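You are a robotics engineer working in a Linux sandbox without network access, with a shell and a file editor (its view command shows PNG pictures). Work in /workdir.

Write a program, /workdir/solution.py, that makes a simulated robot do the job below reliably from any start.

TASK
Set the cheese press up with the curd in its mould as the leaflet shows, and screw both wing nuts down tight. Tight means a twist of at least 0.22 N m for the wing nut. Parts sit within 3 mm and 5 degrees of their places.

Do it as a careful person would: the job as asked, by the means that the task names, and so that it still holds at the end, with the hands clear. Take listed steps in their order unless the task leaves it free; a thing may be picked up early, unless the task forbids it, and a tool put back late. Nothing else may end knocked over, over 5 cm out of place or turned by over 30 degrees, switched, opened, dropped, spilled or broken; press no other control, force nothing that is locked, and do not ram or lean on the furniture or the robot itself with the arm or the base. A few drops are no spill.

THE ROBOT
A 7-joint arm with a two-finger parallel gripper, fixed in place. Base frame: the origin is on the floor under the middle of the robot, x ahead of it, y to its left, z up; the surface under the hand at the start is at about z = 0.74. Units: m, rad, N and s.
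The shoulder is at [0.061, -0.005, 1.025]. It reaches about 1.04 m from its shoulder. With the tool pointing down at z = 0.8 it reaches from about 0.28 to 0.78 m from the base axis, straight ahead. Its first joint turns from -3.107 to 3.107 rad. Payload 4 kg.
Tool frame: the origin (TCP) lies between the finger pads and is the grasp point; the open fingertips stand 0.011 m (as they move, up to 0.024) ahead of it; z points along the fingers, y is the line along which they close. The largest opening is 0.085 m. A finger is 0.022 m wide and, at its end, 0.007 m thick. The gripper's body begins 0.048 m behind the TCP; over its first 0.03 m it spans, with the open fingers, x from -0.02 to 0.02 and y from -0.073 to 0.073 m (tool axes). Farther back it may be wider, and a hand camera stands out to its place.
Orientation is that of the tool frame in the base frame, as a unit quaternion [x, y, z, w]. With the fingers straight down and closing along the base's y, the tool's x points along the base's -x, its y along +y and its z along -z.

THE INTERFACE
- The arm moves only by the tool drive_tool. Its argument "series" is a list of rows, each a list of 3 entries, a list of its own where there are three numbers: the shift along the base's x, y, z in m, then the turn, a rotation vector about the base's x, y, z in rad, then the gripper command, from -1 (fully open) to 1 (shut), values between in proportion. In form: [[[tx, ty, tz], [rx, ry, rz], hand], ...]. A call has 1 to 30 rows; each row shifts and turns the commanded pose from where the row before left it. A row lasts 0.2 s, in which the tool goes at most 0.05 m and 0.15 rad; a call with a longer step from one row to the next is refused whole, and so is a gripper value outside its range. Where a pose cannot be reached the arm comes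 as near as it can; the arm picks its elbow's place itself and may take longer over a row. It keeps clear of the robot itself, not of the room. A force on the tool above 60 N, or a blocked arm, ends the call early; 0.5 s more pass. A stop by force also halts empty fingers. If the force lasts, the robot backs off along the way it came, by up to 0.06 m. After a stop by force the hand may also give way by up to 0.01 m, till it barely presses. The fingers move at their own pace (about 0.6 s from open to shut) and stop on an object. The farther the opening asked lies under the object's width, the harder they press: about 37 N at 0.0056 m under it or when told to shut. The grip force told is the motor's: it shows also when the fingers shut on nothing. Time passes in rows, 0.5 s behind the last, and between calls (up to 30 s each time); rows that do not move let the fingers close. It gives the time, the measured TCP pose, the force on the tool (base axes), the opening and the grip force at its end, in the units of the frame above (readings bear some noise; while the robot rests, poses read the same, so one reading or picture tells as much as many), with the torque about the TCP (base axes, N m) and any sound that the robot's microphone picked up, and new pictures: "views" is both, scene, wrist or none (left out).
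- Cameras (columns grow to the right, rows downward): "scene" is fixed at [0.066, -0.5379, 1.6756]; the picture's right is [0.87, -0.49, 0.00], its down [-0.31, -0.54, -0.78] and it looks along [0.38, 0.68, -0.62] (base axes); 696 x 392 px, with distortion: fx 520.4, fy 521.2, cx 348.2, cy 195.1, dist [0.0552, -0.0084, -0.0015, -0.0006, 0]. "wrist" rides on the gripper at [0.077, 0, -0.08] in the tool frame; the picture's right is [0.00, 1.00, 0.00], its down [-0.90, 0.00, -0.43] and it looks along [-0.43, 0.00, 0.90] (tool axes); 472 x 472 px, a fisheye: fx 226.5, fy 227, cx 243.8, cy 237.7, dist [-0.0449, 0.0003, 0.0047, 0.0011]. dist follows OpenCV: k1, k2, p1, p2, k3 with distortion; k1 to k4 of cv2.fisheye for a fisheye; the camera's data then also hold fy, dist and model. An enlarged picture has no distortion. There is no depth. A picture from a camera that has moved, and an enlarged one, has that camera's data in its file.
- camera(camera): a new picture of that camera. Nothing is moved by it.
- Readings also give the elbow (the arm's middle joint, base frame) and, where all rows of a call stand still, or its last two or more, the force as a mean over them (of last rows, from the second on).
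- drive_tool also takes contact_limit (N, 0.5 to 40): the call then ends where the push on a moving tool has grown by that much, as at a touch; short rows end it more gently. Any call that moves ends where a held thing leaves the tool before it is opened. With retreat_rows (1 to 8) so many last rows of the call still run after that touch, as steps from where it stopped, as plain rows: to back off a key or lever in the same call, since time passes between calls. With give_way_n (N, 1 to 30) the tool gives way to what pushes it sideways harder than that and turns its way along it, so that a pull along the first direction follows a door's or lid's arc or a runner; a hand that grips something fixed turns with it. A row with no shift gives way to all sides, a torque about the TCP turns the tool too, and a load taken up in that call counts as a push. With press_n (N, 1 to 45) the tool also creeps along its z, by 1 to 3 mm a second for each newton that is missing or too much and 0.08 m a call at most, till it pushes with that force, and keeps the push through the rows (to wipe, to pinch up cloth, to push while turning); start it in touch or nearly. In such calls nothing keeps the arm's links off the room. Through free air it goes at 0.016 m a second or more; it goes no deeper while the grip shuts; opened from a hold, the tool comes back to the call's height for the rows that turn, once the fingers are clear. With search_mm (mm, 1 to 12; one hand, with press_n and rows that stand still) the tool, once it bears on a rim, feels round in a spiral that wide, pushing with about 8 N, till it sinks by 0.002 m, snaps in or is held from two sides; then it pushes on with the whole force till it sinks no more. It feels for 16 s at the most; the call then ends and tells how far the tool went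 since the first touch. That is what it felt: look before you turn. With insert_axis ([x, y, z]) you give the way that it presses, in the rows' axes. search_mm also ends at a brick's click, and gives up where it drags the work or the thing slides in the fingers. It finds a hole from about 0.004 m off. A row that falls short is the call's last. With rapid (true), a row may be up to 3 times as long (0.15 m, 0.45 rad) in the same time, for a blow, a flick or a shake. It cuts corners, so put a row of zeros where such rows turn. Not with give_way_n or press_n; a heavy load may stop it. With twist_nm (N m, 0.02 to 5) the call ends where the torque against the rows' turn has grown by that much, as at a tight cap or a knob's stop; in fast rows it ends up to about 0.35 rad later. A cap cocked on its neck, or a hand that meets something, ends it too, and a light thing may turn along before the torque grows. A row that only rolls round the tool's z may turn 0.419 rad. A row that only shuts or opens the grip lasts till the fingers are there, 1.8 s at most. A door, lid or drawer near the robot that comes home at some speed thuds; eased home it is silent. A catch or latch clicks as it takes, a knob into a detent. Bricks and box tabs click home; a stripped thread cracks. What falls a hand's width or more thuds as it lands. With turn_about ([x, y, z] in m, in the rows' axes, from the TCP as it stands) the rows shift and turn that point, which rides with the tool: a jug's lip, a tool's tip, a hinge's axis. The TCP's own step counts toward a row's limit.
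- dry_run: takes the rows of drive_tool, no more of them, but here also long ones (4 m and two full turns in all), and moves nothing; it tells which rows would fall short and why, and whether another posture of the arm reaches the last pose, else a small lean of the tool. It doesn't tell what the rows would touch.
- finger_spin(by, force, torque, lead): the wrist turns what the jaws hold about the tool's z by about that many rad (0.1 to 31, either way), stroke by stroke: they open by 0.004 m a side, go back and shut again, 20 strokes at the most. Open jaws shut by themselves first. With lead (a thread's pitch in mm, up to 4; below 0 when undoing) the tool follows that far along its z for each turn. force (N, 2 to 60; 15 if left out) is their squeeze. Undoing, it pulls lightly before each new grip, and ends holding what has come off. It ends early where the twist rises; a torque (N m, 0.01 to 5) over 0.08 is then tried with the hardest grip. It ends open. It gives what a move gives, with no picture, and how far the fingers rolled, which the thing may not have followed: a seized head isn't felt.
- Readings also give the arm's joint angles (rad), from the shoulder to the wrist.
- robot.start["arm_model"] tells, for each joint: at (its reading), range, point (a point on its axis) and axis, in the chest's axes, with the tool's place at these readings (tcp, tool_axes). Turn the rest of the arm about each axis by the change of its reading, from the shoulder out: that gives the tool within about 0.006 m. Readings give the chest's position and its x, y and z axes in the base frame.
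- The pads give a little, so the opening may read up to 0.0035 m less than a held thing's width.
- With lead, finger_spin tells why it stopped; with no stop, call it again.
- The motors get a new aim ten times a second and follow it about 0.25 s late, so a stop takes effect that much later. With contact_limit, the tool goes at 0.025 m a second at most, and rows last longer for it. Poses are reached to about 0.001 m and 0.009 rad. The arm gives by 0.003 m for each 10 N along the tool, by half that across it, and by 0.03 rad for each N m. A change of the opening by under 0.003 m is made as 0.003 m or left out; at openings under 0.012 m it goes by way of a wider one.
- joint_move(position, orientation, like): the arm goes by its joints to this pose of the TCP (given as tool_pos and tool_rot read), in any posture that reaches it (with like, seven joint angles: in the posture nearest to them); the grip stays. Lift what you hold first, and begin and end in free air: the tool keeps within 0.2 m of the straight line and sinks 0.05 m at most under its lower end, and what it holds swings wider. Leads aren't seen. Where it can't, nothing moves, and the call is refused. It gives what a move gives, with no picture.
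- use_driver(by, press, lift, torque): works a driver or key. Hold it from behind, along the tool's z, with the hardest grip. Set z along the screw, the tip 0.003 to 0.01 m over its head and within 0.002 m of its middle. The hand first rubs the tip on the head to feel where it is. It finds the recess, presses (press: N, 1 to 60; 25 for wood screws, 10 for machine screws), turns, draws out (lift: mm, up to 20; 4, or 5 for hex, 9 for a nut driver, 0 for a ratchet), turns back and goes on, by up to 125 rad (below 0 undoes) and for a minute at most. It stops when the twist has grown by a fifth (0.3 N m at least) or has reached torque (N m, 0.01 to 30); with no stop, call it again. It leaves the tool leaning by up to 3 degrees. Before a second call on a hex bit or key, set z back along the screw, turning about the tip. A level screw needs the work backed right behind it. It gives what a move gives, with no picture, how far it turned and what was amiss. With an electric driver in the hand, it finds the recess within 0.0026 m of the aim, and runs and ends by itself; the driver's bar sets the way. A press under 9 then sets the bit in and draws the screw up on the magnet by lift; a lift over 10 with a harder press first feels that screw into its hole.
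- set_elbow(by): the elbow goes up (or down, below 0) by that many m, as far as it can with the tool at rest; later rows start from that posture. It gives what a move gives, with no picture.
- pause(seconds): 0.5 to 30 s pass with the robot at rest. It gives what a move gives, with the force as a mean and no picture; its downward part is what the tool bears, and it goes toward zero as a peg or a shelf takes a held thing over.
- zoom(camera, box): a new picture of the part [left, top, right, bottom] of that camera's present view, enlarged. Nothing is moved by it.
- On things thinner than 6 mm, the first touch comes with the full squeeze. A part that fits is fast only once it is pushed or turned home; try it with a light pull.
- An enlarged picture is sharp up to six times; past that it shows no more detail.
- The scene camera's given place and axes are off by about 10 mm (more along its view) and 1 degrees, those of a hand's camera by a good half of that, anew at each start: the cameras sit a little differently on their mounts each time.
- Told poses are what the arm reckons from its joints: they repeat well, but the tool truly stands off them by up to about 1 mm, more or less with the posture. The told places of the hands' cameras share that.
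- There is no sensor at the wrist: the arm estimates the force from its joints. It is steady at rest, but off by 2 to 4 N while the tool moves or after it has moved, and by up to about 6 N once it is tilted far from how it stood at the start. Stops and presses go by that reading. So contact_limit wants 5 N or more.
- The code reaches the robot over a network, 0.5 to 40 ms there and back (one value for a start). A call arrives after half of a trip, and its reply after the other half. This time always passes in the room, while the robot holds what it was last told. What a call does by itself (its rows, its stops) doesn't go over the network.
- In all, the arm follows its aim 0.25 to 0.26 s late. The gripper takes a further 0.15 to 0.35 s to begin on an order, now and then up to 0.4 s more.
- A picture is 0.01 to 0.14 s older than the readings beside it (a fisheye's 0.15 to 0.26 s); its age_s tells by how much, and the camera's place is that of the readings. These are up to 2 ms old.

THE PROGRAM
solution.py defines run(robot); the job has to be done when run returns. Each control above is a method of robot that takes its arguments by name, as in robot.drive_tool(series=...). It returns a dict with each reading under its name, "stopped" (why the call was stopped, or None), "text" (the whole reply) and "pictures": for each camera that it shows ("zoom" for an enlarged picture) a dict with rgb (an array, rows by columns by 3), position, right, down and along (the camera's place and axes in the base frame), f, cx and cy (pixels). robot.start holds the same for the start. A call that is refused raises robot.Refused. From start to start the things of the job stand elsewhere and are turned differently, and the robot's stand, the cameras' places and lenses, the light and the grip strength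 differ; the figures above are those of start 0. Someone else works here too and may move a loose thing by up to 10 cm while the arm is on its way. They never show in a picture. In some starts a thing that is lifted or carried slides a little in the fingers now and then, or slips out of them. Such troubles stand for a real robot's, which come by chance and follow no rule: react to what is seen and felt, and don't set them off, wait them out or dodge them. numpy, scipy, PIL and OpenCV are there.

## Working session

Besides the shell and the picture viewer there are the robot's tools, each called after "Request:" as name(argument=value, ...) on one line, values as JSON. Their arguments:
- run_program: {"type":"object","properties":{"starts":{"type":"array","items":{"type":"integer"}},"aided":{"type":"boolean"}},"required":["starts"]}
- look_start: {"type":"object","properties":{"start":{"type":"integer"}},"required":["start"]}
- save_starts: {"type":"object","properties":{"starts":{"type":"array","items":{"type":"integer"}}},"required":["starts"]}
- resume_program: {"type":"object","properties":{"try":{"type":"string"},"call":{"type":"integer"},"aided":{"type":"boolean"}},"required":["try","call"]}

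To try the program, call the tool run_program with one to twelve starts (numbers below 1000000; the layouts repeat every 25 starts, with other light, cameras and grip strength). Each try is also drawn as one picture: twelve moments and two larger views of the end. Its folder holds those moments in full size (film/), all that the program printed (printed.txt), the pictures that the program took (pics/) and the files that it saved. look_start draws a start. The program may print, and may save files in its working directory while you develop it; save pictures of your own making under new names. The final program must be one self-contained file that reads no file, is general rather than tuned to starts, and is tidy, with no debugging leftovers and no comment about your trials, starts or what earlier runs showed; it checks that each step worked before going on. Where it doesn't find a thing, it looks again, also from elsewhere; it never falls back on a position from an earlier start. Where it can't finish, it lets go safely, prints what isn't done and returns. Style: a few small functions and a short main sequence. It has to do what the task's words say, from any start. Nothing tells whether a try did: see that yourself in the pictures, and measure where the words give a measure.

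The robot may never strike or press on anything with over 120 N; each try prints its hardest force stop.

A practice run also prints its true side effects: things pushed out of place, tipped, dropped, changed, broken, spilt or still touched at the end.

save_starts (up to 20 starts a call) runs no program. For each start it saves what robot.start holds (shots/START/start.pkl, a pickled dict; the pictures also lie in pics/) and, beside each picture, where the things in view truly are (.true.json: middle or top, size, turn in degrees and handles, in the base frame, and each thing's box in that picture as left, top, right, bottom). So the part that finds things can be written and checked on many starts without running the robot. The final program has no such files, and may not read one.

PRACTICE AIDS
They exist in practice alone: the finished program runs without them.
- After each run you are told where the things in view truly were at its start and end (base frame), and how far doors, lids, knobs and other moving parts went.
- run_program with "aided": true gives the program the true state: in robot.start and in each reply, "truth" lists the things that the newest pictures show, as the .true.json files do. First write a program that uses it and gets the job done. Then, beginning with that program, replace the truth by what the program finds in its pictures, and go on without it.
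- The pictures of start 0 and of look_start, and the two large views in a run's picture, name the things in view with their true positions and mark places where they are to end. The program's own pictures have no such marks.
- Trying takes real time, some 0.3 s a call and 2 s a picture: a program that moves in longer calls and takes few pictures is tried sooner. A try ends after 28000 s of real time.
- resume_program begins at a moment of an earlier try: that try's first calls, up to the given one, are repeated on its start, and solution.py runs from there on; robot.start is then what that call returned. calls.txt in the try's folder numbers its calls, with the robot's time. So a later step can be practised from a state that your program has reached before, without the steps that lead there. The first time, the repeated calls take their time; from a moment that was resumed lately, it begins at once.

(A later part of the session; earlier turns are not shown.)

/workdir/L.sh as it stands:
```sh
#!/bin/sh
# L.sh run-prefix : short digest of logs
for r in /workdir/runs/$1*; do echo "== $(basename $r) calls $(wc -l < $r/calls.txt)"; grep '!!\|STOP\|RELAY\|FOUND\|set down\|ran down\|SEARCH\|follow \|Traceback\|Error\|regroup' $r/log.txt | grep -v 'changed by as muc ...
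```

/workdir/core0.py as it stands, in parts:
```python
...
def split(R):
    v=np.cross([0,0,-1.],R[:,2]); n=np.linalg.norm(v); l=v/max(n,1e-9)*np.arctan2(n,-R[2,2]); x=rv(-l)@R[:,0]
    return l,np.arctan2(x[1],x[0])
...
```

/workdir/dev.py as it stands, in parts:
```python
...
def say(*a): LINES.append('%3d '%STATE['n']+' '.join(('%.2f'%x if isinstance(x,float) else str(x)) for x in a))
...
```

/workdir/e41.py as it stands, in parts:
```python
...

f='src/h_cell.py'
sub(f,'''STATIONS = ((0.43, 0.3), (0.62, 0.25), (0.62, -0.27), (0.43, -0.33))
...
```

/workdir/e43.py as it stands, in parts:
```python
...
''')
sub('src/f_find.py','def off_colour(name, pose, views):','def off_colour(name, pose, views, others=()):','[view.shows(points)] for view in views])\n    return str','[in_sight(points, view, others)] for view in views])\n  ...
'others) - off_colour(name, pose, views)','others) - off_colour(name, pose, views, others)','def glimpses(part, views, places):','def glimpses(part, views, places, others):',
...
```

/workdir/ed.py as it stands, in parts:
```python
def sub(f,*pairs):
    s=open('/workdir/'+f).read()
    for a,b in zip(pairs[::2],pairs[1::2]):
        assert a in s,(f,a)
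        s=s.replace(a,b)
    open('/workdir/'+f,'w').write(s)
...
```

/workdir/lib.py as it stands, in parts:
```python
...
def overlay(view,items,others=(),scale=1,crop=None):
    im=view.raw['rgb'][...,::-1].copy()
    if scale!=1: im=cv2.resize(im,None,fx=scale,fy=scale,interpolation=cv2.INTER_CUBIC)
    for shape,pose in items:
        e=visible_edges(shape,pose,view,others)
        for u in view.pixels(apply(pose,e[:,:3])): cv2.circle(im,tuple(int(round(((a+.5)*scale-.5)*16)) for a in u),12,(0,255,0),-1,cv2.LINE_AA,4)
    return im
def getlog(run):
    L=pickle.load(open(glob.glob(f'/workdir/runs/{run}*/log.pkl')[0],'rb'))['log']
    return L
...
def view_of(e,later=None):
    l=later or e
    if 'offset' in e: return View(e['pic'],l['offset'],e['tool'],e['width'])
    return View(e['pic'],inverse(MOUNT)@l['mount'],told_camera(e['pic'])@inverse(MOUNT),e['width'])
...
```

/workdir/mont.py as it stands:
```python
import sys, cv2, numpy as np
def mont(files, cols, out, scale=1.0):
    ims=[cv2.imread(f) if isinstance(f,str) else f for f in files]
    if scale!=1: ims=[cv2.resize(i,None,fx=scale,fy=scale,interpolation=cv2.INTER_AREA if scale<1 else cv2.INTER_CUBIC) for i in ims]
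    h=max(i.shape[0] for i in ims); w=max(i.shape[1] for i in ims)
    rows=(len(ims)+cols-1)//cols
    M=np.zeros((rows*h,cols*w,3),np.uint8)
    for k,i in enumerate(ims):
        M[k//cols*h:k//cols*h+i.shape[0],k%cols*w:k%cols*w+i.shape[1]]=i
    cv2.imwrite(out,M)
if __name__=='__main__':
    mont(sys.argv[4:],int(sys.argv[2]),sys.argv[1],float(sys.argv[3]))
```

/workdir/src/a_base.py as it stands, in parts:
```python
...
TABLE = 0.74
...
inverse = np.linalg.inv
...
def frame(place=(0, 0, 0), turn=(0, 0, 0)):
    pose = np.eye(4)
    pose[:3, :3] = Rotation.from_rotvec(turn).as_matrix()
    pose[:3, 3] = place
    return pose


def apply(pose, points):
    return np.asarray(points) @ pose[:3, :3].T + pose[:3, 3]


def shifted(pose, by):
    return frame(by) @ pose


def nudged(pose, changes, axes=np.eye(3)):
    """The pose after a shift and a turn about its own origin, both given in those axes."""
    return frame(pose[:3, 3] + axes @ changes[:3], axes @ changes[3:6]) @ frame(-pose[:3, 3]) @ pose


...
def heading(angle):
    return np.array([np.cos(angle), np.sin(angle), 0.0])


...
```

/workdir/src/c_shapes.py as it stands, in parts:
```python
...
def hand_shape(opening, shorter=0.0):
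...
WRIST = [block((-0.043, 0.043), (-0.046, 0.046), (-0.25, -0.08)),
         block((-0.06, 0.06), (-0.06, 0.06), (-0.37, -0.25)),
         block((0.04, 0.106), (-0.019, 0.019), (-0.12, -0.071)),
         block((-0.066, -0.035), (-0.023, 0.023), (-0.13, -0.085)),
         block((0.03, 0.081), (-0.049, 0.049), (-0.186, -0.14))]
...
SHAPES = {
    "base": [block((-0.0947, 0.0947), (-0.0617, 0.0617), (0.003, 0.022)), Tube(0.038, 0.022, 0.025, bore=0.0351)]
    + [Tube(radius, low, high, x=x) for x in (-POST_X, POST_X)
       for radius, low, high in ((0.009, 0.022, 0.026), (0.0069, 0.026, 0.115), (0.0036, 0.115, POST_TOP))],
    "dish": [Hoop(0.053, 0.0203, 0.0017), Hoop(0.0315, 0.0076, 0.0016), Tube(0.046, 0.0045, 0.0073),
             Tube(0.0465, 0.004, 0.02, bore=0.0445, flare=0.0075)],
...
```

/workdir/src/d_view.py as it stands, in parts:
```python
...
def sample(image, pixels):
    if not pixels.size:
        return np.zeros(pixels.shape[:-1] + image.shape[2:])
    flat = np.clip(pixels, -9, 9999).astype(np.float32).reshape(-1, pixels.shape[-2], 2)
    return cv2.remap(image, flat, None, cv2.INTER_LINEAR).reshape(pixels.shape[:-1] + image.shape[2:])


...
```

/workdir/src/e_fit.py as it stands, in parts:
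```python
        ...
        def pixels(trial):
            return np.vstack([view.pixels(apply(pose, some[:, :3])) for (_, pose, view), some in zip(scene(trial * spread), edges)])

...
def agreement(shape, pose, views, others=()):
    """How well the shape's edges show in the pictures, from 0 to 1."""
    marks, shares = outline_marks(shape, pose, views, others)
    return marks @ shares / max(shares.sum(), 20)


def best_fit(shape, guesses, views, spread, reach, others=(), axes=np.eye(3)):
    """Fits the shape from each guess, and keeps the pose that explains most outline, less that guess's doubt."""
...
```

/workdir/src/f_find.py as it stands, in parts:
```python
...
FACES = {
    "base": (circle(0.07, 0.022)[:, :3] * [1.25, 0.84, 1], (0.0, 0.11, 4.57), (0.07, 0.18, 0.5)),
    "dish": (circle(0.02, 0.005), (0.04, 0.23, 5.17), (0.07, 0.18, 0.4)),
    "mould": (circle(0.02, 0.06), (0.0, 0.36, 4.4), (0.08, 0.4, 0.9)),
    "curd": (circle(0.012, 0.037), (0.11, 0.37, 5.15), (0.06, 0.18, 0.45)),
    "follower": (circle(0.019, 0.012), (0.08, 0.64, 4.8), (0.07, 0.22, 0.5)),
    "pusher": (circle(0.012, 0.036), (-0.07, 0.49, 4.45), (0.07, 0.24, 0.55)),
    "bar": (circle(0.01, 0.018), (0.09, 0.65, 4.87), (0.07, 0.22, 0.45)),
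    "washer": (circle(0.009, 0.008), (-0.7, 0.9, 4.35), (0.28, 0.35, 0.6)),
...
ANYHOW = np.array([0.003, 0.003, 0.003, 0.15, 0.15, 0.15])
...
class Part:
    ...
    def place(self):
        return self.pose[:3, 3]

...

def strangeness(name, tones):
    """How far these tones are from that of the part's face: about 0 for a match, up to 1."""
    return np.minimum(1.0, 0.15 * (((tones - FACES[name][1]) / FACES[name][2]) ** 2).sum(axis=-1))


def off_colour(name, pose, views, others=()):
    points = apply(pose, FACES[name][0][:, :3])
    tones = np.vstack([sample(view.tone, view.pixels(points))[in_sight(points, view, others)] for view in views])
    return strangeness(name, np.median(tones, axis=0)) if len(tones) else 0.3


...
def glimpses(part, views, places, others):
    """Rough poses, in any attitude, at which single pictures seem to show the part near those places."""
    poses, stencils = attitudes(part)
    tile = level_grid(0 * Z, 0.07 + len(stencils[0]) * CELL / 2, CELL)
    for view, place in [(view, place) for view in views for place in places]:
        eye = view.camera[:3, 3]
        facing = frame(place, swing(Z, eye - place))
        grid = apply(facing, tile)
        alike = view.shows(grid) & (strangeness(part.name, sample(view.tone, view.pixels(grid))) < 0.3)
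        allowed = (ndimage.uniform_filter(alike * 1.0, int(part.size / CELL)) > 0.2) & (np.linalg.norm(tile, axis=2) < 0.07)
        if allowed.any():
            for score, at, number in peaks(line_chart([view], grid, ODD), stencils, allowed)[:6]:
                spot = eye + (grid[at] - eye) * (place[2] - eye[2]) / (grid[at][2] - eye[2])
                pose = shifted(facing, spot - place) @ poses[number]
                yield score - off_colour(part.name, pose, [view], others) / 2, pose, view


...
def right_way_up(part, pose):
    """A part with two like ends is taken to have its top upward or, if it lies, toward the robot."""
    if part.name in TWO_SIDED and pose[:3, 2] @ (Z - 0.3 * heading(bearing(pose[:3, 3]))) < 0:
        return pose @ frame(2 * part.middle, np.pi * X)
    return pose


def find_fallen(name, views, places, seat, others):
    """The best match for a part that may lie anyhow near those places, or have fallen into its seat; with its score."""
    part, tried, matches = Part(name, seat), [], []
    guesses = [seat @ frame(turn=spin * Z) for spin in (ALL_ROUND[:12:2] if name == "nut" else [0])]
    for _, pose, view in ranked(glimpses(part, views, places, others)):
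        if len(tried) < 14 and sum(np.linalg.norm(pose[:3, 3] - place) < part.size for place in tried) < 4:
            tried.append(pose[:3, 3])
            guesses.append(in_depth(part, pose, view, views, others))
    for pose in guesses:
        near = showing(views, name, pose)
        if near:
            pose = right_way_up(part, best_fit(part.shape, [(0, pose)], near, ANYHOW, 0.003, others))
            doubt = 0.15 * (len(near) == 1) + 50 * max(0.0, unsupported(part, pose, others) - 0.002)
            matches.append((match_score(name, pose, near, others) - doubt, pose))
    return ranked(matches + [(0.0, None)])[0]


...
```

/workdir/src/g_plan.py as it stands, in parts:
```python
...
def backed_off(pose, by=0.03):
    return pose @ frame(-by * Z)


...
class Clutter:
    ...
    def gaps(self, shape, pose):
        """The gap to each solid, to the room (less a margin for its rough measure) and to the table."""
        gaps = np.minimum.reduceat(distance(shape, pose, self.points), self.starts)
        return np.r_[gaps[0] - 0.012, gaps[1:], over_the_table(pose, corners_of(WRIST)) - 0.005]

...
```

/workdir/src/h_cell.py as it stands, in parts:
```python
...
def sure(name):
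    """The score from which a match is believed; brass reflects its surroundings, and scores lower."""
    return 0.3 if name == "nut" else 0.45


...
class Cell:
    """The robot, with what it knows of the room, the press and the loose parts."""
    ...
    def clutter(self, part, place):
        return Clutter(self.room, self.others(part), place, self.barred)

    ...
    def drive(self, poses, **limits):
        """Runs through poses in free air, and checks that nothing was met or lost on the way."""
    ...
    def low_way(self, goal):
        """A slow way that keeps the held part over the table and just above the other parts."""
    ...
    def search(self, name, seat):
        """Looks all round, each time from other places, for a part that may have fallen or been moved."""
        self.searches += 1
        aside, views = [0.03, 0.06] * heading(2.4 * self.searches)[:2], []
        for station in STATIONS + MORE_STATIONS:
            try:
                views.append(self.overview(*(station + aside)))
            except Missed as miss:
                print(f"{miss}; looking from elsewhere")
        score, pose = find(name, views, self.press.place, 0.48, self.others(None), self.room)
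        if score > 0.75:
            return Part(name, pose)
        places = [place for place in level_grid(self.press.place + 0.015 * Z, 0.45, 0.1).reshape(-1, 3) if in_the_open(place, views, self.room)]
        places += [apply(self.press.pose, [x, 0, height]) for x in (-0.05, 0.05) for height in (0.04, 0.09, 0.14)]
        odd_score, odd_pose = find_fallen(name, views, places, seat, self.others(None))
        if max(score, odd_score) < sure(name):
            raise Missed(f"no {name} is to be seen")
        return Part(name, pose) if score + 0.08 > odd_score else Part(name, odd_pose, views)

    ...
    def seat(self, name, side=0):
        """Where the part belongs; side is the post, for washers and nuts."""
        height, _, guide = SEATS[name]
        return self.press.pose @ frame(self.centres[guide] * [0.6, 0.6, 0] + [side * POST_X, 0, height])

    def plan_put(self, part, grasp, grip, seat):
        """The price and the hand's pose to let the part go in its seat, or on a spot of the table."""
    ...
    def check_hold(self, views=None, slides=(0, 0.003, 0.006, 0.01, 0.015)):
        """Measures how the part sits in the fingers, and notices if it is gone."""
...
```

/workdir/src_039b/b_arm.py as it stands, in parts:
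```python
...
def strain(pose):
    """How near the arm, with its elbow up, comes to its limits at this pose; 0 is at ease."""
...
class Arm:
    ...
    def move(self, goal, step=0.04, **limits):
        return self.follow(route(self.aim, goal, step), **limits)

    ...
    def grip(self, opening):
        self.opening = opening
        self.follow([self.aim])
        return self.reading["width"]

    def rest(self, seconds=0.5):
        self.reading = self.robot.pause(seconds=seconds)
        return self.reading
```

```bash
cd /workdir && cat > chaos.py <<'EOF'

# ---- practice drops
DROP=set(DROPS.split()); _put=Cell.put; RNG=[None]; DONE=set()
def put(c,part,side):
    if RNG[0] is None: RNG[0]=np.random.default_rng(int(abs(c.press.place[0])*1e7))
    r=RNG[0]
    if part.name in DROP and (part.name,side) not in DONE:
        DONE.add((part.name,side))
        goal=c.plan_put(part,inverse(c.hold),c.grip,c.seat(part.name,side))[1]; way=c.low_way(goal)
        d=np.array([np.linalg.norm((p-goal)[:2,3]) for p in way]); want=r.choice([r.uniform(0,.03),r.uniform(.03,.12),r.uniform(.12,.2)],p=PLACES)
        k=max(8,int(np.argmax(d<=want))); c.drive(way[:k+1]); lean=r.uniform(0,LEAN)*(part.name not in('dish','bar'))
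        sh=hand_shape(.07)+WRIST; cl=c.clutter(part,c.arm.aim[:3,3])
        for _ in range(20):
            g=shifted(nudged(c.arm.aim,np.r_[0,0,0,lean*heading(r.uniform(0,7))]),.012*lean*Z)
            if strain(g)<1 and cl.gaps(sh,g).min()>.006 and g[2,2]<-.5: c.arm.move(g); break
        c.arm.grip(min(.085,c.grip.width+.02)); c.arm.rest(1); c.arm.move(backed_off(c.arm.aim,.04)); c.arm.grip(c.grip.tight)
        say('CHAOS',part.name,'d %.0f h %.0f'%(d[k]*1e3,(c.arm.aim[2,3]-TABLE-.04)*1e3)); c.check_hold()
    return _put(c,part,side)
Cell.put=put
EOF
cat > mkc.sh <<'EOF'
#!/bin/sh
# mkc.sh "parts" lean places
cd /workdir; echo "DROPS='$1'; LEAN=${2:-0.9}; PLACES=${3:-[.2,.4,.4]}" > /tmp/c.py; cat chaos.py >> /tmp/c.py; ./mk.sh /tmp/c.py
EOF
chmod +x mkc.sh; sed -i 's/RELAY/CHAOS\\|RELAY/' L.sh
python3 - <<'EOF'
from ed import *
sub('src/f_find.py','(0.06, 0.18, 0.45)','(0.07, 0.2, 0.55)','(0.07, 0.22, 0.5)','(0.07, 0.25, 0.6)','(0.07, 0.22, 0.45)','(0.07, 0.25, 0.6)')
sub('src/h_cell.py','if max(score, odd_score) < sure(name):','if max(score, odd_score + 0.1) < sure(name):')
EOF
./mkc.sh "mould follower pusher washer nut"; export OMP_NUM_THREADS=1; time python3 t30.py 039_start31:104:mould 038_start36:722:nut 038_start35:233:curd 039_start35:595:nut
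```

```text
039_start31:104:mould usual 0.22 odd 0.45 (1 s, 68 s) at [447.6  501.34 769.01] tilt 91 col 0.06 uns 0.1 truth [(array([-0.4 ,  1.34,  0.01]), 90)]
038_start36:722:nut usual 0.00 odd 0.31 (2 s, 24 s) at [631.47 421.99 753.68] tilt 47 col 0.16 uns 0.5 truth [(array([-0.53,  0.99, -0.32]), 49)]
038_start35:233:curd usual 0.00 odd 0.82 (2 s, 15 s) at [541.54 274.59 832.36] tilt 21 col 0.01 uns 0.8 truth [(array([ 0.54,  0.59, -1.64]), 23)]
039_start35:595:nut usual 0.68 odd 0.67 (2 s, 11 s) at [657.05 157.76 748.02] tilt 90 col 0.01 uns 0.8 truth [(array([0.05, 0.76, 0.02]), 90)]
real	1m11.212s
user	2m4.089s
sys	0m0.587s
```

Request:
run_program(starts=[35,36], aided=true)

```text
start 35: the program ran to its end; ended at 1405 s after 611 calls; force stops 0; side effects: none; picture: runs/041_start35/film.png
truly, at the start (base frame, m): press base middle [0.539, 0.27, 0.816], turned -91.0 degrees; whey dish middle [0.591, 0.49, 0.751], turned -98.0 degrees; cheese mould middle [0.476, 0.492, 0.77], turned -81.0 degrees; curd middle [0.338, 0.495, 0.763], turned 134.0 degrees; follower disc middle [0.59, 0.111, 0.758], turned 83.0 degrees; pusher block middle [0.625, 0.035, 0.758], turned -53.0 degrees; press bar middle [0.388, 0.258, 0.749], turned -90.0 degrees; thick washer middle [0.437, 0.361, 0.744], turned -17.0 degrees; thick washer middle [0.563, 0.022, 0.744], turned -10.0 degrees; wing nut middle [0.408, 0.051, 0.748], turned 88.0 degrees; wing nut middle [0.482, 0.111, 0.748], turned 65.0 degrees; tea towel middle [0.519, -0.157, 0.76], its own corners [[0.36, -0.169, 0.741], [0.51, -0.219, 0.741], [0.615, -0.072, 0.741], [0.563, -0.111, 0.768]], 20% lying open
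truly, at the end (base frame, m): press base middle [0.539, 0.271, 0.816], turned -91.0 degrees; whey dish middle [0.539, 0.271, 0.773], turned -159.0 degrees; cheese mould middle [0.538, 0.271, 0.799], turned -94.0 degrees; curd middle [0.538, 0.272, 0.788], turned 121.0 degrees; follower disc middle [0.598, 0.468, 0.757], turned -148.0 degrees; press bar middle [0.388, 0.258, 0.749], turned -90.0 degrees; thick washer middle [0.437, 0.361, 0.744], turned -17.0 degrees; wing nut middle [0.408, 0.051, 0.748], turned 88.0 degrees; wing nut middle [0.482, 0.111, 0.748], turned 65.0 degrees; curd board middle [0.383, 0.45, 0.744], turned 90.0 degrees; cheese press leaflet middle [0.778, 0.207, 0.873], turned -87.0 degrees
truly, parts that move: blue mailer left inner wall turns from 90 (shut) to 0 (open) degrees: -0 at the start, -0 to -0 on the way, -0 at the end
the mould has left the fingers; trying again
the follower has left the fingers; trying again
the follower does not sit well in the fingers; trying again
the follower is not where it was; trying again
the follower is not where it was; trying again
the follower is not where it was; trying again
the follower is not where it was; trying again
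the follower is not where it was; trying again
the follower is not where it was; trying again
the follower is not where it was; trying again
the follower is not where it was; trying again
the follower is not where it was; trying again
the follower is not where it was; trying again
Stopped: the same step failed again and again. Not done: follower, pusher, bar, washer, washer, nut, nut.
cpu 1658

start 36: the program ran to its end; ended at 1331 s after 641 calls; force stops 0; side effects: none; picture: runs/041_start36/film.png
truly, at the start (base frame, m): press base middle [0.576, 0.364, 0.816], turned -18.0 degrees; whey dish middle [0.61, 0.615, 0.751], turned -41.0 degrees; cheese mould middle [0.457, 0.581, 0.77], turned -88.0 degrees; curd middle [0.396, 0.44, 0.765], turned 41.0 degrees; follower disc middle [0.604, 0.106, 0.758], turned 95.0 degrees; pusher block middle [0.537, 0.137, 0.758], turned 98.0 degrees; press bar middle [0.392, 0.273, 0.749], turned -98.0 degrees; thick washer middle [0.522, 0.5, 0.744], turned -40.0 degrees; thick washer middle [0.469, 0.188, 0.744], turned 156.0 degrees; wing nut middle [0.667, 0.183, 0.748], turned -87.0 degrees; wing nut middle [0.381, 0.121, 0.748], turned -124.0 degrees; tea towel middle [0.519, -0.057, 0.76], its own corners [[0.36, -0.069, 0.741], [0.51, -0.119, 0.741], [0.615, 0.028, 0.741], [0.563, -0.011, 0.768]], 20% lying open; curd board middle [0.367, 0.484, 0.744], turned 89.0 degrees
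truly, at the end (base frame, m): press base middle [0.576, 0.364, 0.816], turned -18.0 degrees; whey dish middle [0.576, 0.364, 0.773], turned -25.0 degrees; cheese mould middle [0.576, 0.364, 0.799], turned 59.0 degrees; follower disc middle [0.575, 0.364, 0.825], turned 68.0 degrees; pusher block middle [0.678, 0.235, 0.76], turned 67.0 degrees; press bar middle [0.392, 0.273, 0.749], turned -98.0 degrees; thick washer middle [0.522, 0.5, 0.744], turned -40.0 degrees; thick washer middle [0.469, 0.188, 0.744], turned 156.0 degrees; wing nut middle [0.662, 0.182, 0.747], turned -89.0 degrees; wing nut middle [0.381, 0.121, 0.748], turned -124.0 degrees; cheese press leaflet middle [0.797, 0.38, 0.873], turned -90.0 degrees; tea towel middle [0.519, -0.057, 0.76], its own corners [[0.36, -0.069, 0.741], [0.51, -0.119, 0.741], [0.615, 0.028, 0.741], [0.563, -0.011, 0.768]], 20% lying open
truly, parts that move: blue mailer left inner wall turns from 90 (shut) to 0 (open) degrees: -0 at the start, -0 to -0 on the way, -0 at the end; blue mailer left wall top turns from 90 (shut) to 0 (open) degrees: -0 at the start, -0 to -0 on the way, -0 at the end
the dish has left the fingers; trying again
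the mould has left the fingers; trying again
the follower has left the fingers; trying again
the pusher has left the fingers; trying again
the pusher is not where it was; trying again
the pusher is not where it was; trying again
the pusher is not where it was; trying again
the pusher is not where it was; trying again
the pusher is not where it was; trying again
the pusher is not where it was; trying again
the pusher is not where it was; trying again
the pusher is not where it was; trying again
the pusher is not where it was; trying again
the pusher is not where it was; trying again
the pusher is not where it was; trying again
Stopped: the same step failed again and again. Not done: pusher, bar, washer, washer, nut, nut.
cpu 832
```

```bash
cd /workdir && head -1 runs/041_start35/log.txt | cut -c1-400; grep -v 'STOP\|regroup' runs/041_start35/log.txt | sed -n 3,62p | cut -c1-190; echo; grep -A12 'CHAOS pusher' runs/041_start36/log.txt | cut -c1-200; grep 'survey\|FOUND\|CHAOS' runs/041_start36/log.txt | head -8 | cut -c1-300
```

```text
  1 regroup [ 0.   0.2  0.   1.5  0.   1.5 -1.5]
 47   plan dish price 6.12 take 26/75 w 4
 51   sight dish 0.76 moved 0.4 err [ 0.2  0.5 -0.2] tilt 0/0
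 51   plan dish price 5.84 take 26/76 w 4
 56   sight dish 0.77 moved 0.3 err [-0.1  0.2 -0.2] tilt 0/0
 61   hold 0.73 slid [ 0.9  0.8 -0.7] [ 0.3 -0.1 -0. ] err [-0.7 -0.   0.4] tilt 0/0
 61   took w 4.7 g 27.2 [ 0.5  1.  -0.5  1.5  1.2  0.6  0.4]
 66   hold 0.81 slid [-0.3 -0.   0.8] [-0.  0.  0.] err [0.5 0.2 0. ] tilt 0/1
 66   line 0.90 [  -0.2   -0.8 -153.1] [0.2 0.  0. ]
 70   hold 0.86 slid [-0.4  0.4  0.2] [-0.1  0.1  0. ] err [-0.2  0.2 -0.7] tilt 0/1
 70   line 0.81 [ -0.8  -0.7 -10.3] [0.2 0.2 0. ]
 74   put 26/23 [ 0.7  0.8 -0.4  1.7  1.   0.9 -0.6]
 79   seat 0.79 0.07 [-0.   0.4 -0.7] err [-0.   0.4 -0.7] tilt 0/0 press err [ 0.2  0.5 -0. ] tilt 0/0
 79 choose mould  err [-0.4  0.5 -0.8] tilt 0/0
 79   plan mould price 0.10 take 0/-53 w 57
 83   sight mould 0.78 moved 1.8 err [-0.2 -0.6  0.5] tilt 0/0
 83   plan mould price 0.10 take 0/-51 w 57
 88   sight mould 0.76 moved 0.4 err [ 0.2 -0.5  0.4] tilt 0/0
 93   hold 0.71 slid [ 0.2 -0.1  0.4] [ 0.3 -0.6 -0. ] err [ 0.6 -0.6 -0.1] tilt 1/0
 93   took w 58.1 g 17.6 [ 0.7  1.1 -0.3  1.   0.3  1.2 -1.1]
100 CHAOS mould d 124 h 238
102 !! check_hold the mould has left the fingers 0.00  [([0.67, 0.634, 0.77], 0)]
123 FOUND mould usual mould 0.78 [669.1 634.8 740.1] err [-0.9  0.7  0.1] tilt 0/0
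123 choose mould  err [-0.9  0.7  0.1] tilt 0/0
123   plan mould price 49.23 take 40/18 w 57
127   sight mould 0.59 moved 0.5 err [-0.7  0.8  0.5] tilt 0/0
127   plan mould price 48.58 take 40/29 w 57
132   sight mould 0.67 moved 1.1 err [-1.1  0.5 -0.6] tilt 0/0
137   hold 0.84 slid [-0.8  0.9 -0.7] [-0.4 -0.6 -0.4] err [-0.4  0.7  2.4] tilt 1/0
137   took w 57.7 g 17.0 [ 0.5  1.4 -0.9  0.6  0.5  0.7  0.6]
143   hold 0.80 slid [-4.2  0.5  5.3] [-0.5  0.8 -0.4] err [ 1.2  1.1 -3.7] tilt 1/1
143   line 0.78 [   1.2   -1.2 -144.1] [ 0.9  1.1 -0. ]
147   hold 0.81 slid [ 0.1 -0.3  0.1] [0.5 0.5 0.4] err [ 0.5  0.5 -4.1] tilt 0/1
147   line 0.78 [  0.   -0.2 -13.1] [-0.3  0.2  0. ]
151   put 39/-30 [ 1.4  0.7  0.8  2.1  0.6 -0.  -1.4]
156   seat 0.84 0.05 [-0.8  0.   1. ] err [ 0.5 -0.1  1. ] tilt 1/0 press err [ 0.5  0.7 -0. ] tilt 0/0
156 choose curd  err [-1.   1.4 -3. ] tilt 3/11
156   plan curd price 5.57 take 8/-136 w 47
160   sight curd 0.73 moved 6.4 err [-0.3 -1.2  0.3] tilt 11/11
160   plan curd price 7.02 take 12/-135 w 47
165   sight curd 0.66 moved 0.5 err [-0.6 -0.6  0.3] tilt 14/11
183   gentle 44.50 45.20 [False, False] [1.4, 1.5, 1.7, 1.1, 1.7, 1.0, 0.9, 1.3, 1.3, 1.4]
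185   hold 0.74 slid [-0.2 -0.1 -0.1] [-0.5  0.1  0.1] err [-0.6 -0.6  0.6] tilt 14/11
185   took w 45.2 g 1.3 [ 1.3  0.8  0.4  1.6 -0.4  0.7 -2. ]
190   hold 0.69 slid [ 0.1 -0.1  0.1] [ 0.1 -0.3 -0.1] err [-0.2  0.2  1.2] tilt 0/3
190   line 0.82 [  -0.4   -0.  -149.6] [-0.4  0.3  0. ]
194   hold 0.74 slid [0.1 0.  0. ] [-0.1  0.2  0. ] err [-0.1  0.2  1.3] tilt 0/3
194   line 0.76 [  0.5  -0.3 -69.5] [ 0.3  0.1 -0. ]
198   put 20/-115 [ 0.5  0.6  0.3  1.6 -0.6  1.  -1.4]
203   seat 0.45 0.50 [-1.3  1.5 -0.9] err [-0.7  0.3 -0.9] tilt 1/0 press err [-0.4  0.5 -0. ] tilt 0/0
203 choose follower  err [-0.3  0.5 -0.3] tilt 0/0
203   plan follower price 5.96 take 8/-12 w 18
207   sight follower 0.87 moved 0.4 err [-0.7  0.4 -0.1] tilt 0/0
207   plan follower price 5.96 take 8/-12 w 18
212   sight follower 0.86 moved 0.4 err [-0.5  0.1  0.1] tilt 0/0
217   hold 0.76 slid [ 0.1 -0.3  0.1] [0.1 0.  0. ] err [-0.5  0.3  0. ] tilt 0/0
217   took w 17.9 g 21.7 [ 0.3  0.8  0.1  1.7 -0.1  0.6 -0.1]
224 CHAOS follower d 135 h 221
226 !! check_hold the follower has left the fingers 0.03  [([0.558, 0.154, 0.769], 37)]
247 FOUND follower usual follower 0.40 fallen 0.40 (121 s) [559.7 160.1 740. ] err [  1.7   6.1 -11. ] tilt 0/37
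247 choose follower  err [  1.7   6.1 -11. ] tilt 0/37

336 CHAOS pusher d 120 h 223
338 !! check_hold the pusher has left the fingers 0.07  [([0.678, 0.235, 0.76], 90)]
359 FOUND pusher usual pusher 0.44 fallen 0.39 (65 s) [679.7 233.  739.8] err [ 1.7 -2.  -2.2] tilt 0/90
359 choose pusher  err [ 1.7 -2.  -2.2] tilt 0/90
359   plan pusher price 6.24 take 24/-21 w 40
365 !! sight the pusher is not where it was 0.07 pusher 0.30 pusher 0.40 [([0.678, 0.235, 0.76], 90)]
386 FOUND pusher usual pusher 0.46 fallen 0.47 (65 s) [679.6 235.2 739.9] err [ 1.6  0.2 -2.1] tilt 0/90
386 choose pusher  err [ 1.6  0.2 -2.1] tilt 0/90
386   plan pusher price 6.13 take 24/-21 w 40
392 !! sight the pusher is not where it was 0.07 pusher 0.14 pusher 0.43 [([0.678, 0.235, 0.76], 90)]
413 FOUND pusher usual pusher 0.46 fallen 0.41 (69 s) [680.1 234.1 739.9] err [ 2.1 -0.9 -2.1] tilt 0/90
413 choose pusher  err [ 2.1 -0.9 -2.1] tilt 0/90
413   plan pusher price 6.35 take 24/-21 w 40
 47 survey base 0.79 dish 0.80 mould 0.77 curd 0.94 bar 0.90 follower 0.85 washer 0.95 washer 0.88 nut 0.69 nut 0.67 pusher 0.72 board 0.86 room 3889 mount [ 77.    0.1 -81.3] [-2.   3.5  2.5] [ -2.4   3.4 -11.2]
 84 FOUND dish usual dish 0.79 [575.4 555.1 740.7] err [-0.6  0.1  0.7] tilt 0/0
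136 CHAOS mould d 118 h 240
159 FOUND mould usual mould 0.78 [639.4 611.  740. ] err [-0.6 -0.   0. ] tilt 0/180
260 CHAOS follower d 34 h 222
283 FOUND follower usual follower 0.86 [628.2 159.5 740.1] err [-0.8  0.5  0.1] tilt 0/0
336 CHAOS pusher d 120 h 223
359 FOUND pusher usual pusher 0.44 fallen 0.39 (65 s) [679.7 233.  739.8] err [ 1.7 -2.  -2.2] tilt 0/90
```

```bash
cd /workdir && export OMP_NUM_THREADS=1; python3 t31.py 041_start35:247:follower 0 pics/a.png & python3 t31.py 041_start36:359:pusher 0 pics/b.png; wait; python3 mont.py pics/m.png 1 1 pics/a.png pics/b.png; grep -v 'STOP\|regroup' runs/041_start35/log.txt | sed -n 63,80p | cut -c1-190
```

```text
[((0.678, 0.235, 0.76), 90)] [0.57 0.36 0.74]
shows [False, False, True, True, True, True, True] True
0.40 2 [ 1.94 -1.34  0.  ] [  5.71   1.3  -15.29] [  2.47   2.55 -13.46] tilt 97 agr 0.46 col 0.24 uns 15.3 5 0.2 0.3 s
0.33 6 [0.8  0.19 0.  ] [ 0.49 -0.14 -1.33] [ 0.49  0.32 -0.52] tilt 90 agr 0.77 col 0.39 uns 0.3 5 0.2 0.3 s
0.32 3 [ 22.46 -10.51   0.  ] [24.68 -8.23 -3.83] [25.19 -8.71 -4.05] tilt 67 agr 0.29 col 0.03 uns 9.1 5 0.2 0.2 s
0.32 4 [-0.85  0.06  0.  ] [0.38 0.35 0.02] [ 0.46  0.32 -0.44] tilt 90 agr 0.77 col 0.38 uns 0.2 5 0.2 0.3 s
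0.28 3 [ 1.07 -0.99  0.  ] [-0.16  0.11  0.51] [ 0.45  0.32 -0.42] tilt 90 agr 0.77 col 0.39 uns 0.3 5 0.2 0.3 s
0.24 2 [ 8.24 21.24  0.  ] [ 2.65 14.46 34.63] [ 5.51 15.89 32.23] tilt 82 agr 0.06 col 0.40 uns 26.4 5 0.2 0.2 s
[((0.558, 0.154, 0.769), 37)] [0.54 0.27 0.74]
shows [True, False, False, True, True, True, False] True
0.70 3 [-2.59 11.67  0.  ] [ -0.04  16.46 -18.97] [  0.66  15.15 -20.16] tilt 144 agr 0.82 col 0.02 uns 10.3 4 0.4 0.2 s
0.58 4 [-7.88 10.84  0.  ] [ -0.81  11.43 -22.14] [  0.67  15.13 -20.18] tilt 144 agr 0.82 col 0.02 uns 10.2 4 0.4 0.2 s
0.54 4 [0.02 0.4  0.  ] [ 0.65  0.6  -1.12] [ 0.28  0.65 -0.49] tilt 36 agr 0.87 col 0.06 uns 1.0 4 0.4 0.3 s
0.35 0 [-6.31 14.57  0.  ] [  2.96  11.68 -15.96] [  0.58  15.13 -20.07] tilt 144 agr 0.83 col 0.02 uns 10.2 4 0.4 0.2 s
0.33 5 [ 0.78 10.68  0.  ] [  1.08   6.01 -13.57] [  3.8    7.46 -21.79] tilt 165 agr 0.71 col 0.04 uns 12.3 4 0.4 0.2 s
0.15 5 [-24.73  23.35   0.  ] [-27.02  30.43  30.92] [-27.12  30.83  30.88] tilt 91 agr 0.01 col 0.82 uns 1.7 5 0.5 0.3 s
247   plan follower price 10.95 take 40/73 w 18
253   sight follower 0.25 follower 0.57 moved 3.2 err [ -1.    4.2 -11. ] tilt 0/37
253   plan follower price 10.46 take 40/73 w 18
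260   sight follower 0.21 follower 0.49 moved 5.0 err [ -0.6   9.2 -11. ] tilt 0/37
267 set down
267 !! check_hold the follower does not sit well in the fingers 0.19  [([0.558, 0.155, 0.769], 40)]
267 choose follower  err [ -0.6   8.2 -11. ] tilt 0/40
267   plan follower price 12.18 take 40/73 w 18
274   sight follower 0.26 follower 0.58 moved 1.6 err [ -0.1   8.9 -11. ] tilt 0/40
274   plan follower price 12.55 take 40/72 w 18
281 !! sight the follower is not where it was 0.19 follower 0.18 follower 0.45 [([0.559, 0.155, 0.769], 40)]
303 FOUND follower odd follower 0.34 fallen 0.46 (134 s) [558.8 160.2 764.3] err [ -0.   16.7 -18.6] tilt 140/40
303 choose follower  err [ -0.   16.7 -18.6] tilt 140/40
303   RELAY [59.1 49.1 74. ] up 1.0
303   plan follower price 53.17 take 32/118 w 50
307   sight  moved 0.1 err [  0.1  16.5 -18.6] tilt 140/40
307   plan follower price 53.50 take 32/118 w 50
312   sight  moved 0.1 err [  0.1  16.6 -18.5] tilt 140/40
```

View /workdir/pics/m.png

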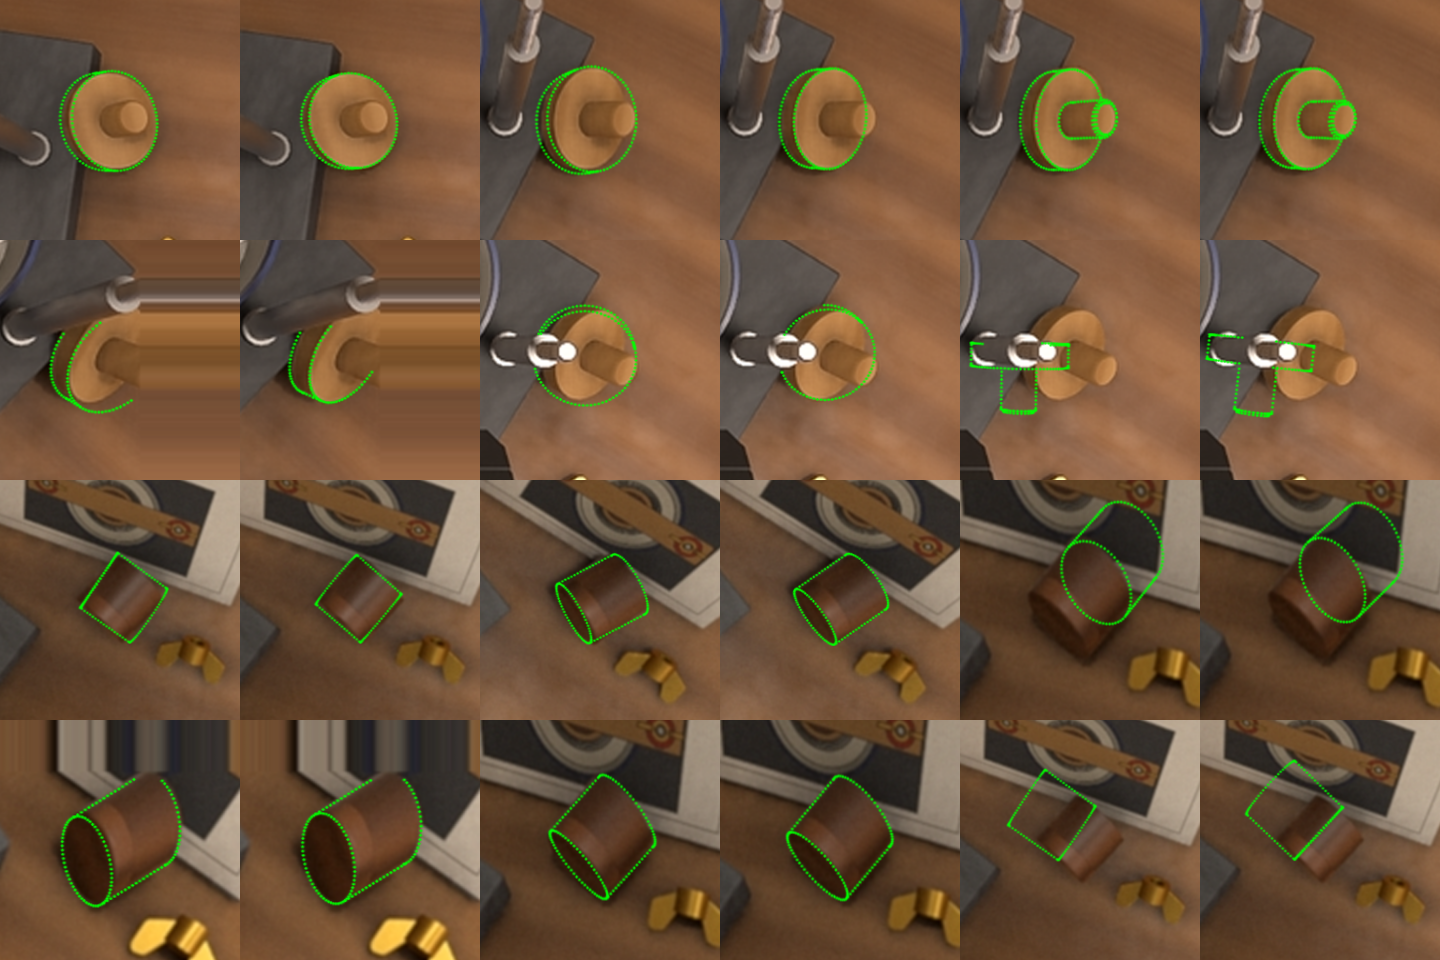

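```bash
cd /workdir && export OMP_NUM_THREADS=1; grep -v 'STOP\|regroup' runs/041_start35/log.txt | sed -n 81,96p | cut -c1-190; python3 t31.py 041_start35:346:follower 0 pics/m.png
```

```text
317   hold 0.57 slid [-0.5  0.5 -0.1] [-0.5  0.8  0.3] err [  0.5  15.6 -17.9] tilt 139/41
317   took w 49.9 g 17.6 [ 0.1  0.7 -0.   2.1  0.9 -0.3  1.3]
323 set down
345 FOUND follower odd follower 0.23 fallen 0.80 (136 s) [596.4 483.5 766.7] err [ 0.8  1.  -0.8] tilt 125/126
345 choose follower  err [ 0.8  1.  -0.8] tilt 125/126
345   RELAY [59.1 49.1 74. ] up 1.0
345   plan follower price 14.97 take 36/-123 w 50
349   sight  moved 0.3 err [ 0.5  0.8 -0.7] tilt 125/126
349   plan follower price 16.01 take 36/-120 w 50
354 !! sight the follower is not where it was 0.57  [([0.598, 0.468, 0.757], 126)]
377 FOUND follower odd follower 0.24 fallen 0.78 (121 s) [596.3 483.2 767. ] err [ 0.6  0.7 -0.4] tilt 125/126
377 choose follower  err [ 0.6  0.7 -0.4] tilt 125/126
377   RELAY [59.1 49.1 74. ] up 1.0
377   plan follower price 16.08 take 35/-121 w 50
381   sight  moved 0.2 err [ 0.5  0.6 -0.6] tilt 125/126
381   plan follower price 14.99 take 35/-122 w 50
[((0.598, 0.468, 0.757), 126)] [0.54 0.27 0.74]
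shows [True, True, False, False, False, True, True] True
0.48 1 [-0.03  1.37  0.  ] [ 1.44  2.25 -3.32] [ 0.77  0.91 -0.93] tilt 125 agr 0.81 col 0.02 uns 1.0 4 0.4 0.2 s
0.46 5 [0.68 1.   0.  ] [ 0.08 -0.23  1.65] [ 0.74  0.86 -0.81] tilt 125 agr 0.81 col 0.02 uns 0.8 4 0.4 0.2 s
0.34 6 [ 0.93 -3.57  0.  ] [ 0.8  -1.25 -4.01] [ 0.79  0.92 -0.98] tilt 125 agr 0.81 col 0.02 uns 1.0 4 0.4 0.2 s
0.27 0 [0.5  1.13 0.  ] [ 1.42  1.33 -1.57] [ 0.76  0.9  -0.9 ] tilt 125 agr 0.81 col 0.02 uns 1.0 4 0.4 0.2 s
0.27 1 [ 0.53 24.05  0.  ] [  6.86  28.07 -19.87] [  5.6   26.55 -17.08] tilt 126 agr 0.27 col 0.10 uns 17.2 4 0.4 0.2 s
0.21 5 [ 2.4  27.52 -0.  ] [-0.05 24.09  5.63] [-0.42 23.58  7.81] tilt 79 agr 0.32 col 0.11 uns 3.3 4 0.4 0.2 s
```

View /workdir/pics/m.png

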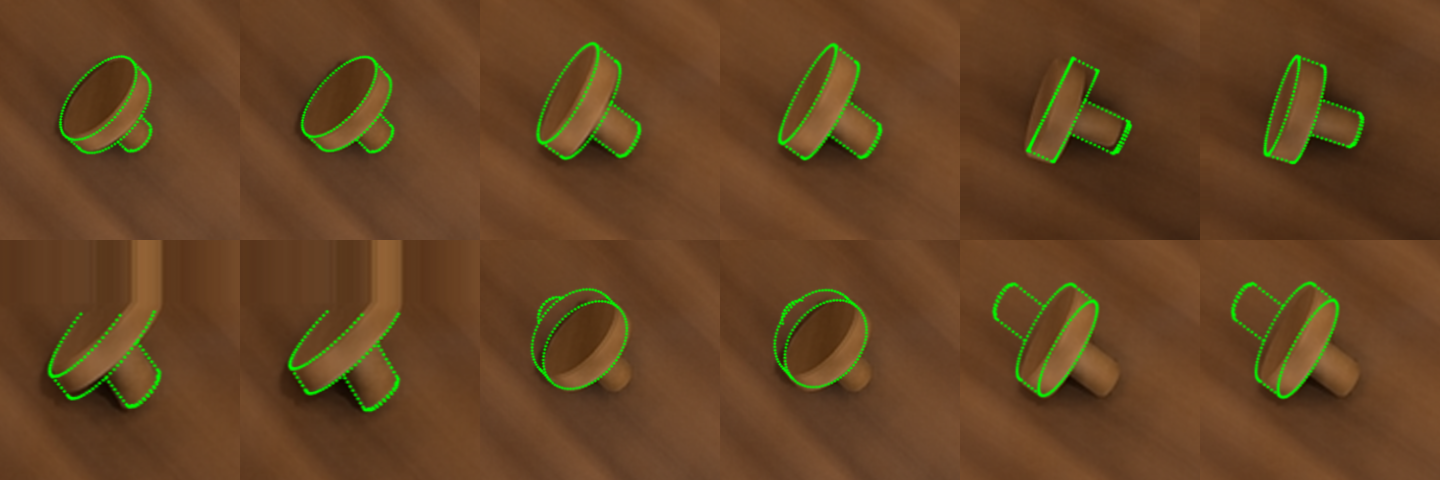

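```bash
cd /workdir && cat > e44.py <<'EOF'
from ed import *
f='src/f_find.py'
sub(f,'''def strangeness(name, tones):
    """How far these tones are from that of the part's face: about 0 for a match, up to 1."""
    return np.minimum(1.0, 0.15 * (((tones - FACES[name][1]) / FACES[name][2]) ** 2).sum(axis=-1))
''','''def strangeness(name, tones, tipped):
    """How far these tones are from that of the part's face, which may be in shade if it is tipped: from 0 to 1."""
    _, usual, leeway = FACES[name]
    return np.minimum(1.0, 0.15 * (((tones - usual) / leeway / ((1.2, 1.6, 2.5) if tipped else 1)) ** 2).sum(axis=-1))
''','strangeness(name, np.median(tones, axis=0)) if','strangeness(name, np.median(tones, axis=0), pose[2, 2] < 0.9) if',
'view.pixels(grid))) < 0.3)','view.pixels(grid)), True) < 0.25)',
'''            pose = right_way_up(part, best_fit(part.shape, [(0, pose)], near, ANYHOW, 0.003, others))
''','''            ways = [pose] + [pose @ frame(0.012 * Z, np.pi * X)] * (name in ("follower", "nut"))
            pose = right_way_up(part, best_fit(part.shape, [(0, way) for way in ways], near, ANYHOW, 0.003, others))
''')
EOF
python3 e44.py; cat > t34.py <<'EOF'
from lib import *
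L=getlog('041_start35'); i=[e['n'] for e in L].index(354); e=L[i]; v=view_of(e); P=[P for k,P in e['loose'] if k=='follower'][0]
print(agreement(SHAPES['follower'],P,[v]),off_colour('follower',P,[v]),np.median(sample(v.tone,v.pixels(apply(P,FACES['follower'][0][:,:3]))),0))
cv2.imwrite('pics/m.png',overlay(v,[(SHAPES['follower'],P)]))
EOF
export OMP_NUM_THREADS=1; python3 t34.py; time python3 t30.py 041_start35:247:follower 041_start36:359:pusher 041_start35:303:follower 039_start31:104:mould 038_start36:722:nut
```

```text
0.43205021629608387 0.10813711506641437 [0.03 0.71 3.93]
041_start35:247:follower usual 0.40 odd 0.84 (1 s, 158 s) at [558.28 154.65 768.51] tilt 36 col 0.03 uns 1.0 truth [(array([ 0.28,  0.65, -0.49]), 37)]
041_start36:359:pusher usual 0.44 odd 0.63 (1 s, 86 s) at [678.43 235.31 759.6 ] tilt 90 col 0.15 uns 0.2 truth [(array([ 0.43,  0.31, -0.4 ]), 90)]
041_start35:303:follower usual 0.34 odd 0.82 (1 s, 151 s) at [558.83 156.24 768.94] tilt 40 col 0.03 uns 1.1 truth [(array([-0.17,  1.24, -0.06]), 40)]
039_start31:104:mould usual 0.22 odd 0.48 (1 s, 72 s) at [447.6  501.34 769.01] tilt 91 col 0.03 uns 0.1 truth [(array([-0.4 ,  1.34,  0.01]), 90)]
038_start36:722:nut usual 0.00 odd 0.41 (2 s, 66 s) at [631.47 421.99 753.68] tilt 47 col 0.07 uns 0.5 truth [(array([-0.53,  0.99, -0.32]), 49)]
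real	5m3.031s
user	9m0.431s
sys	0m0.797s
```

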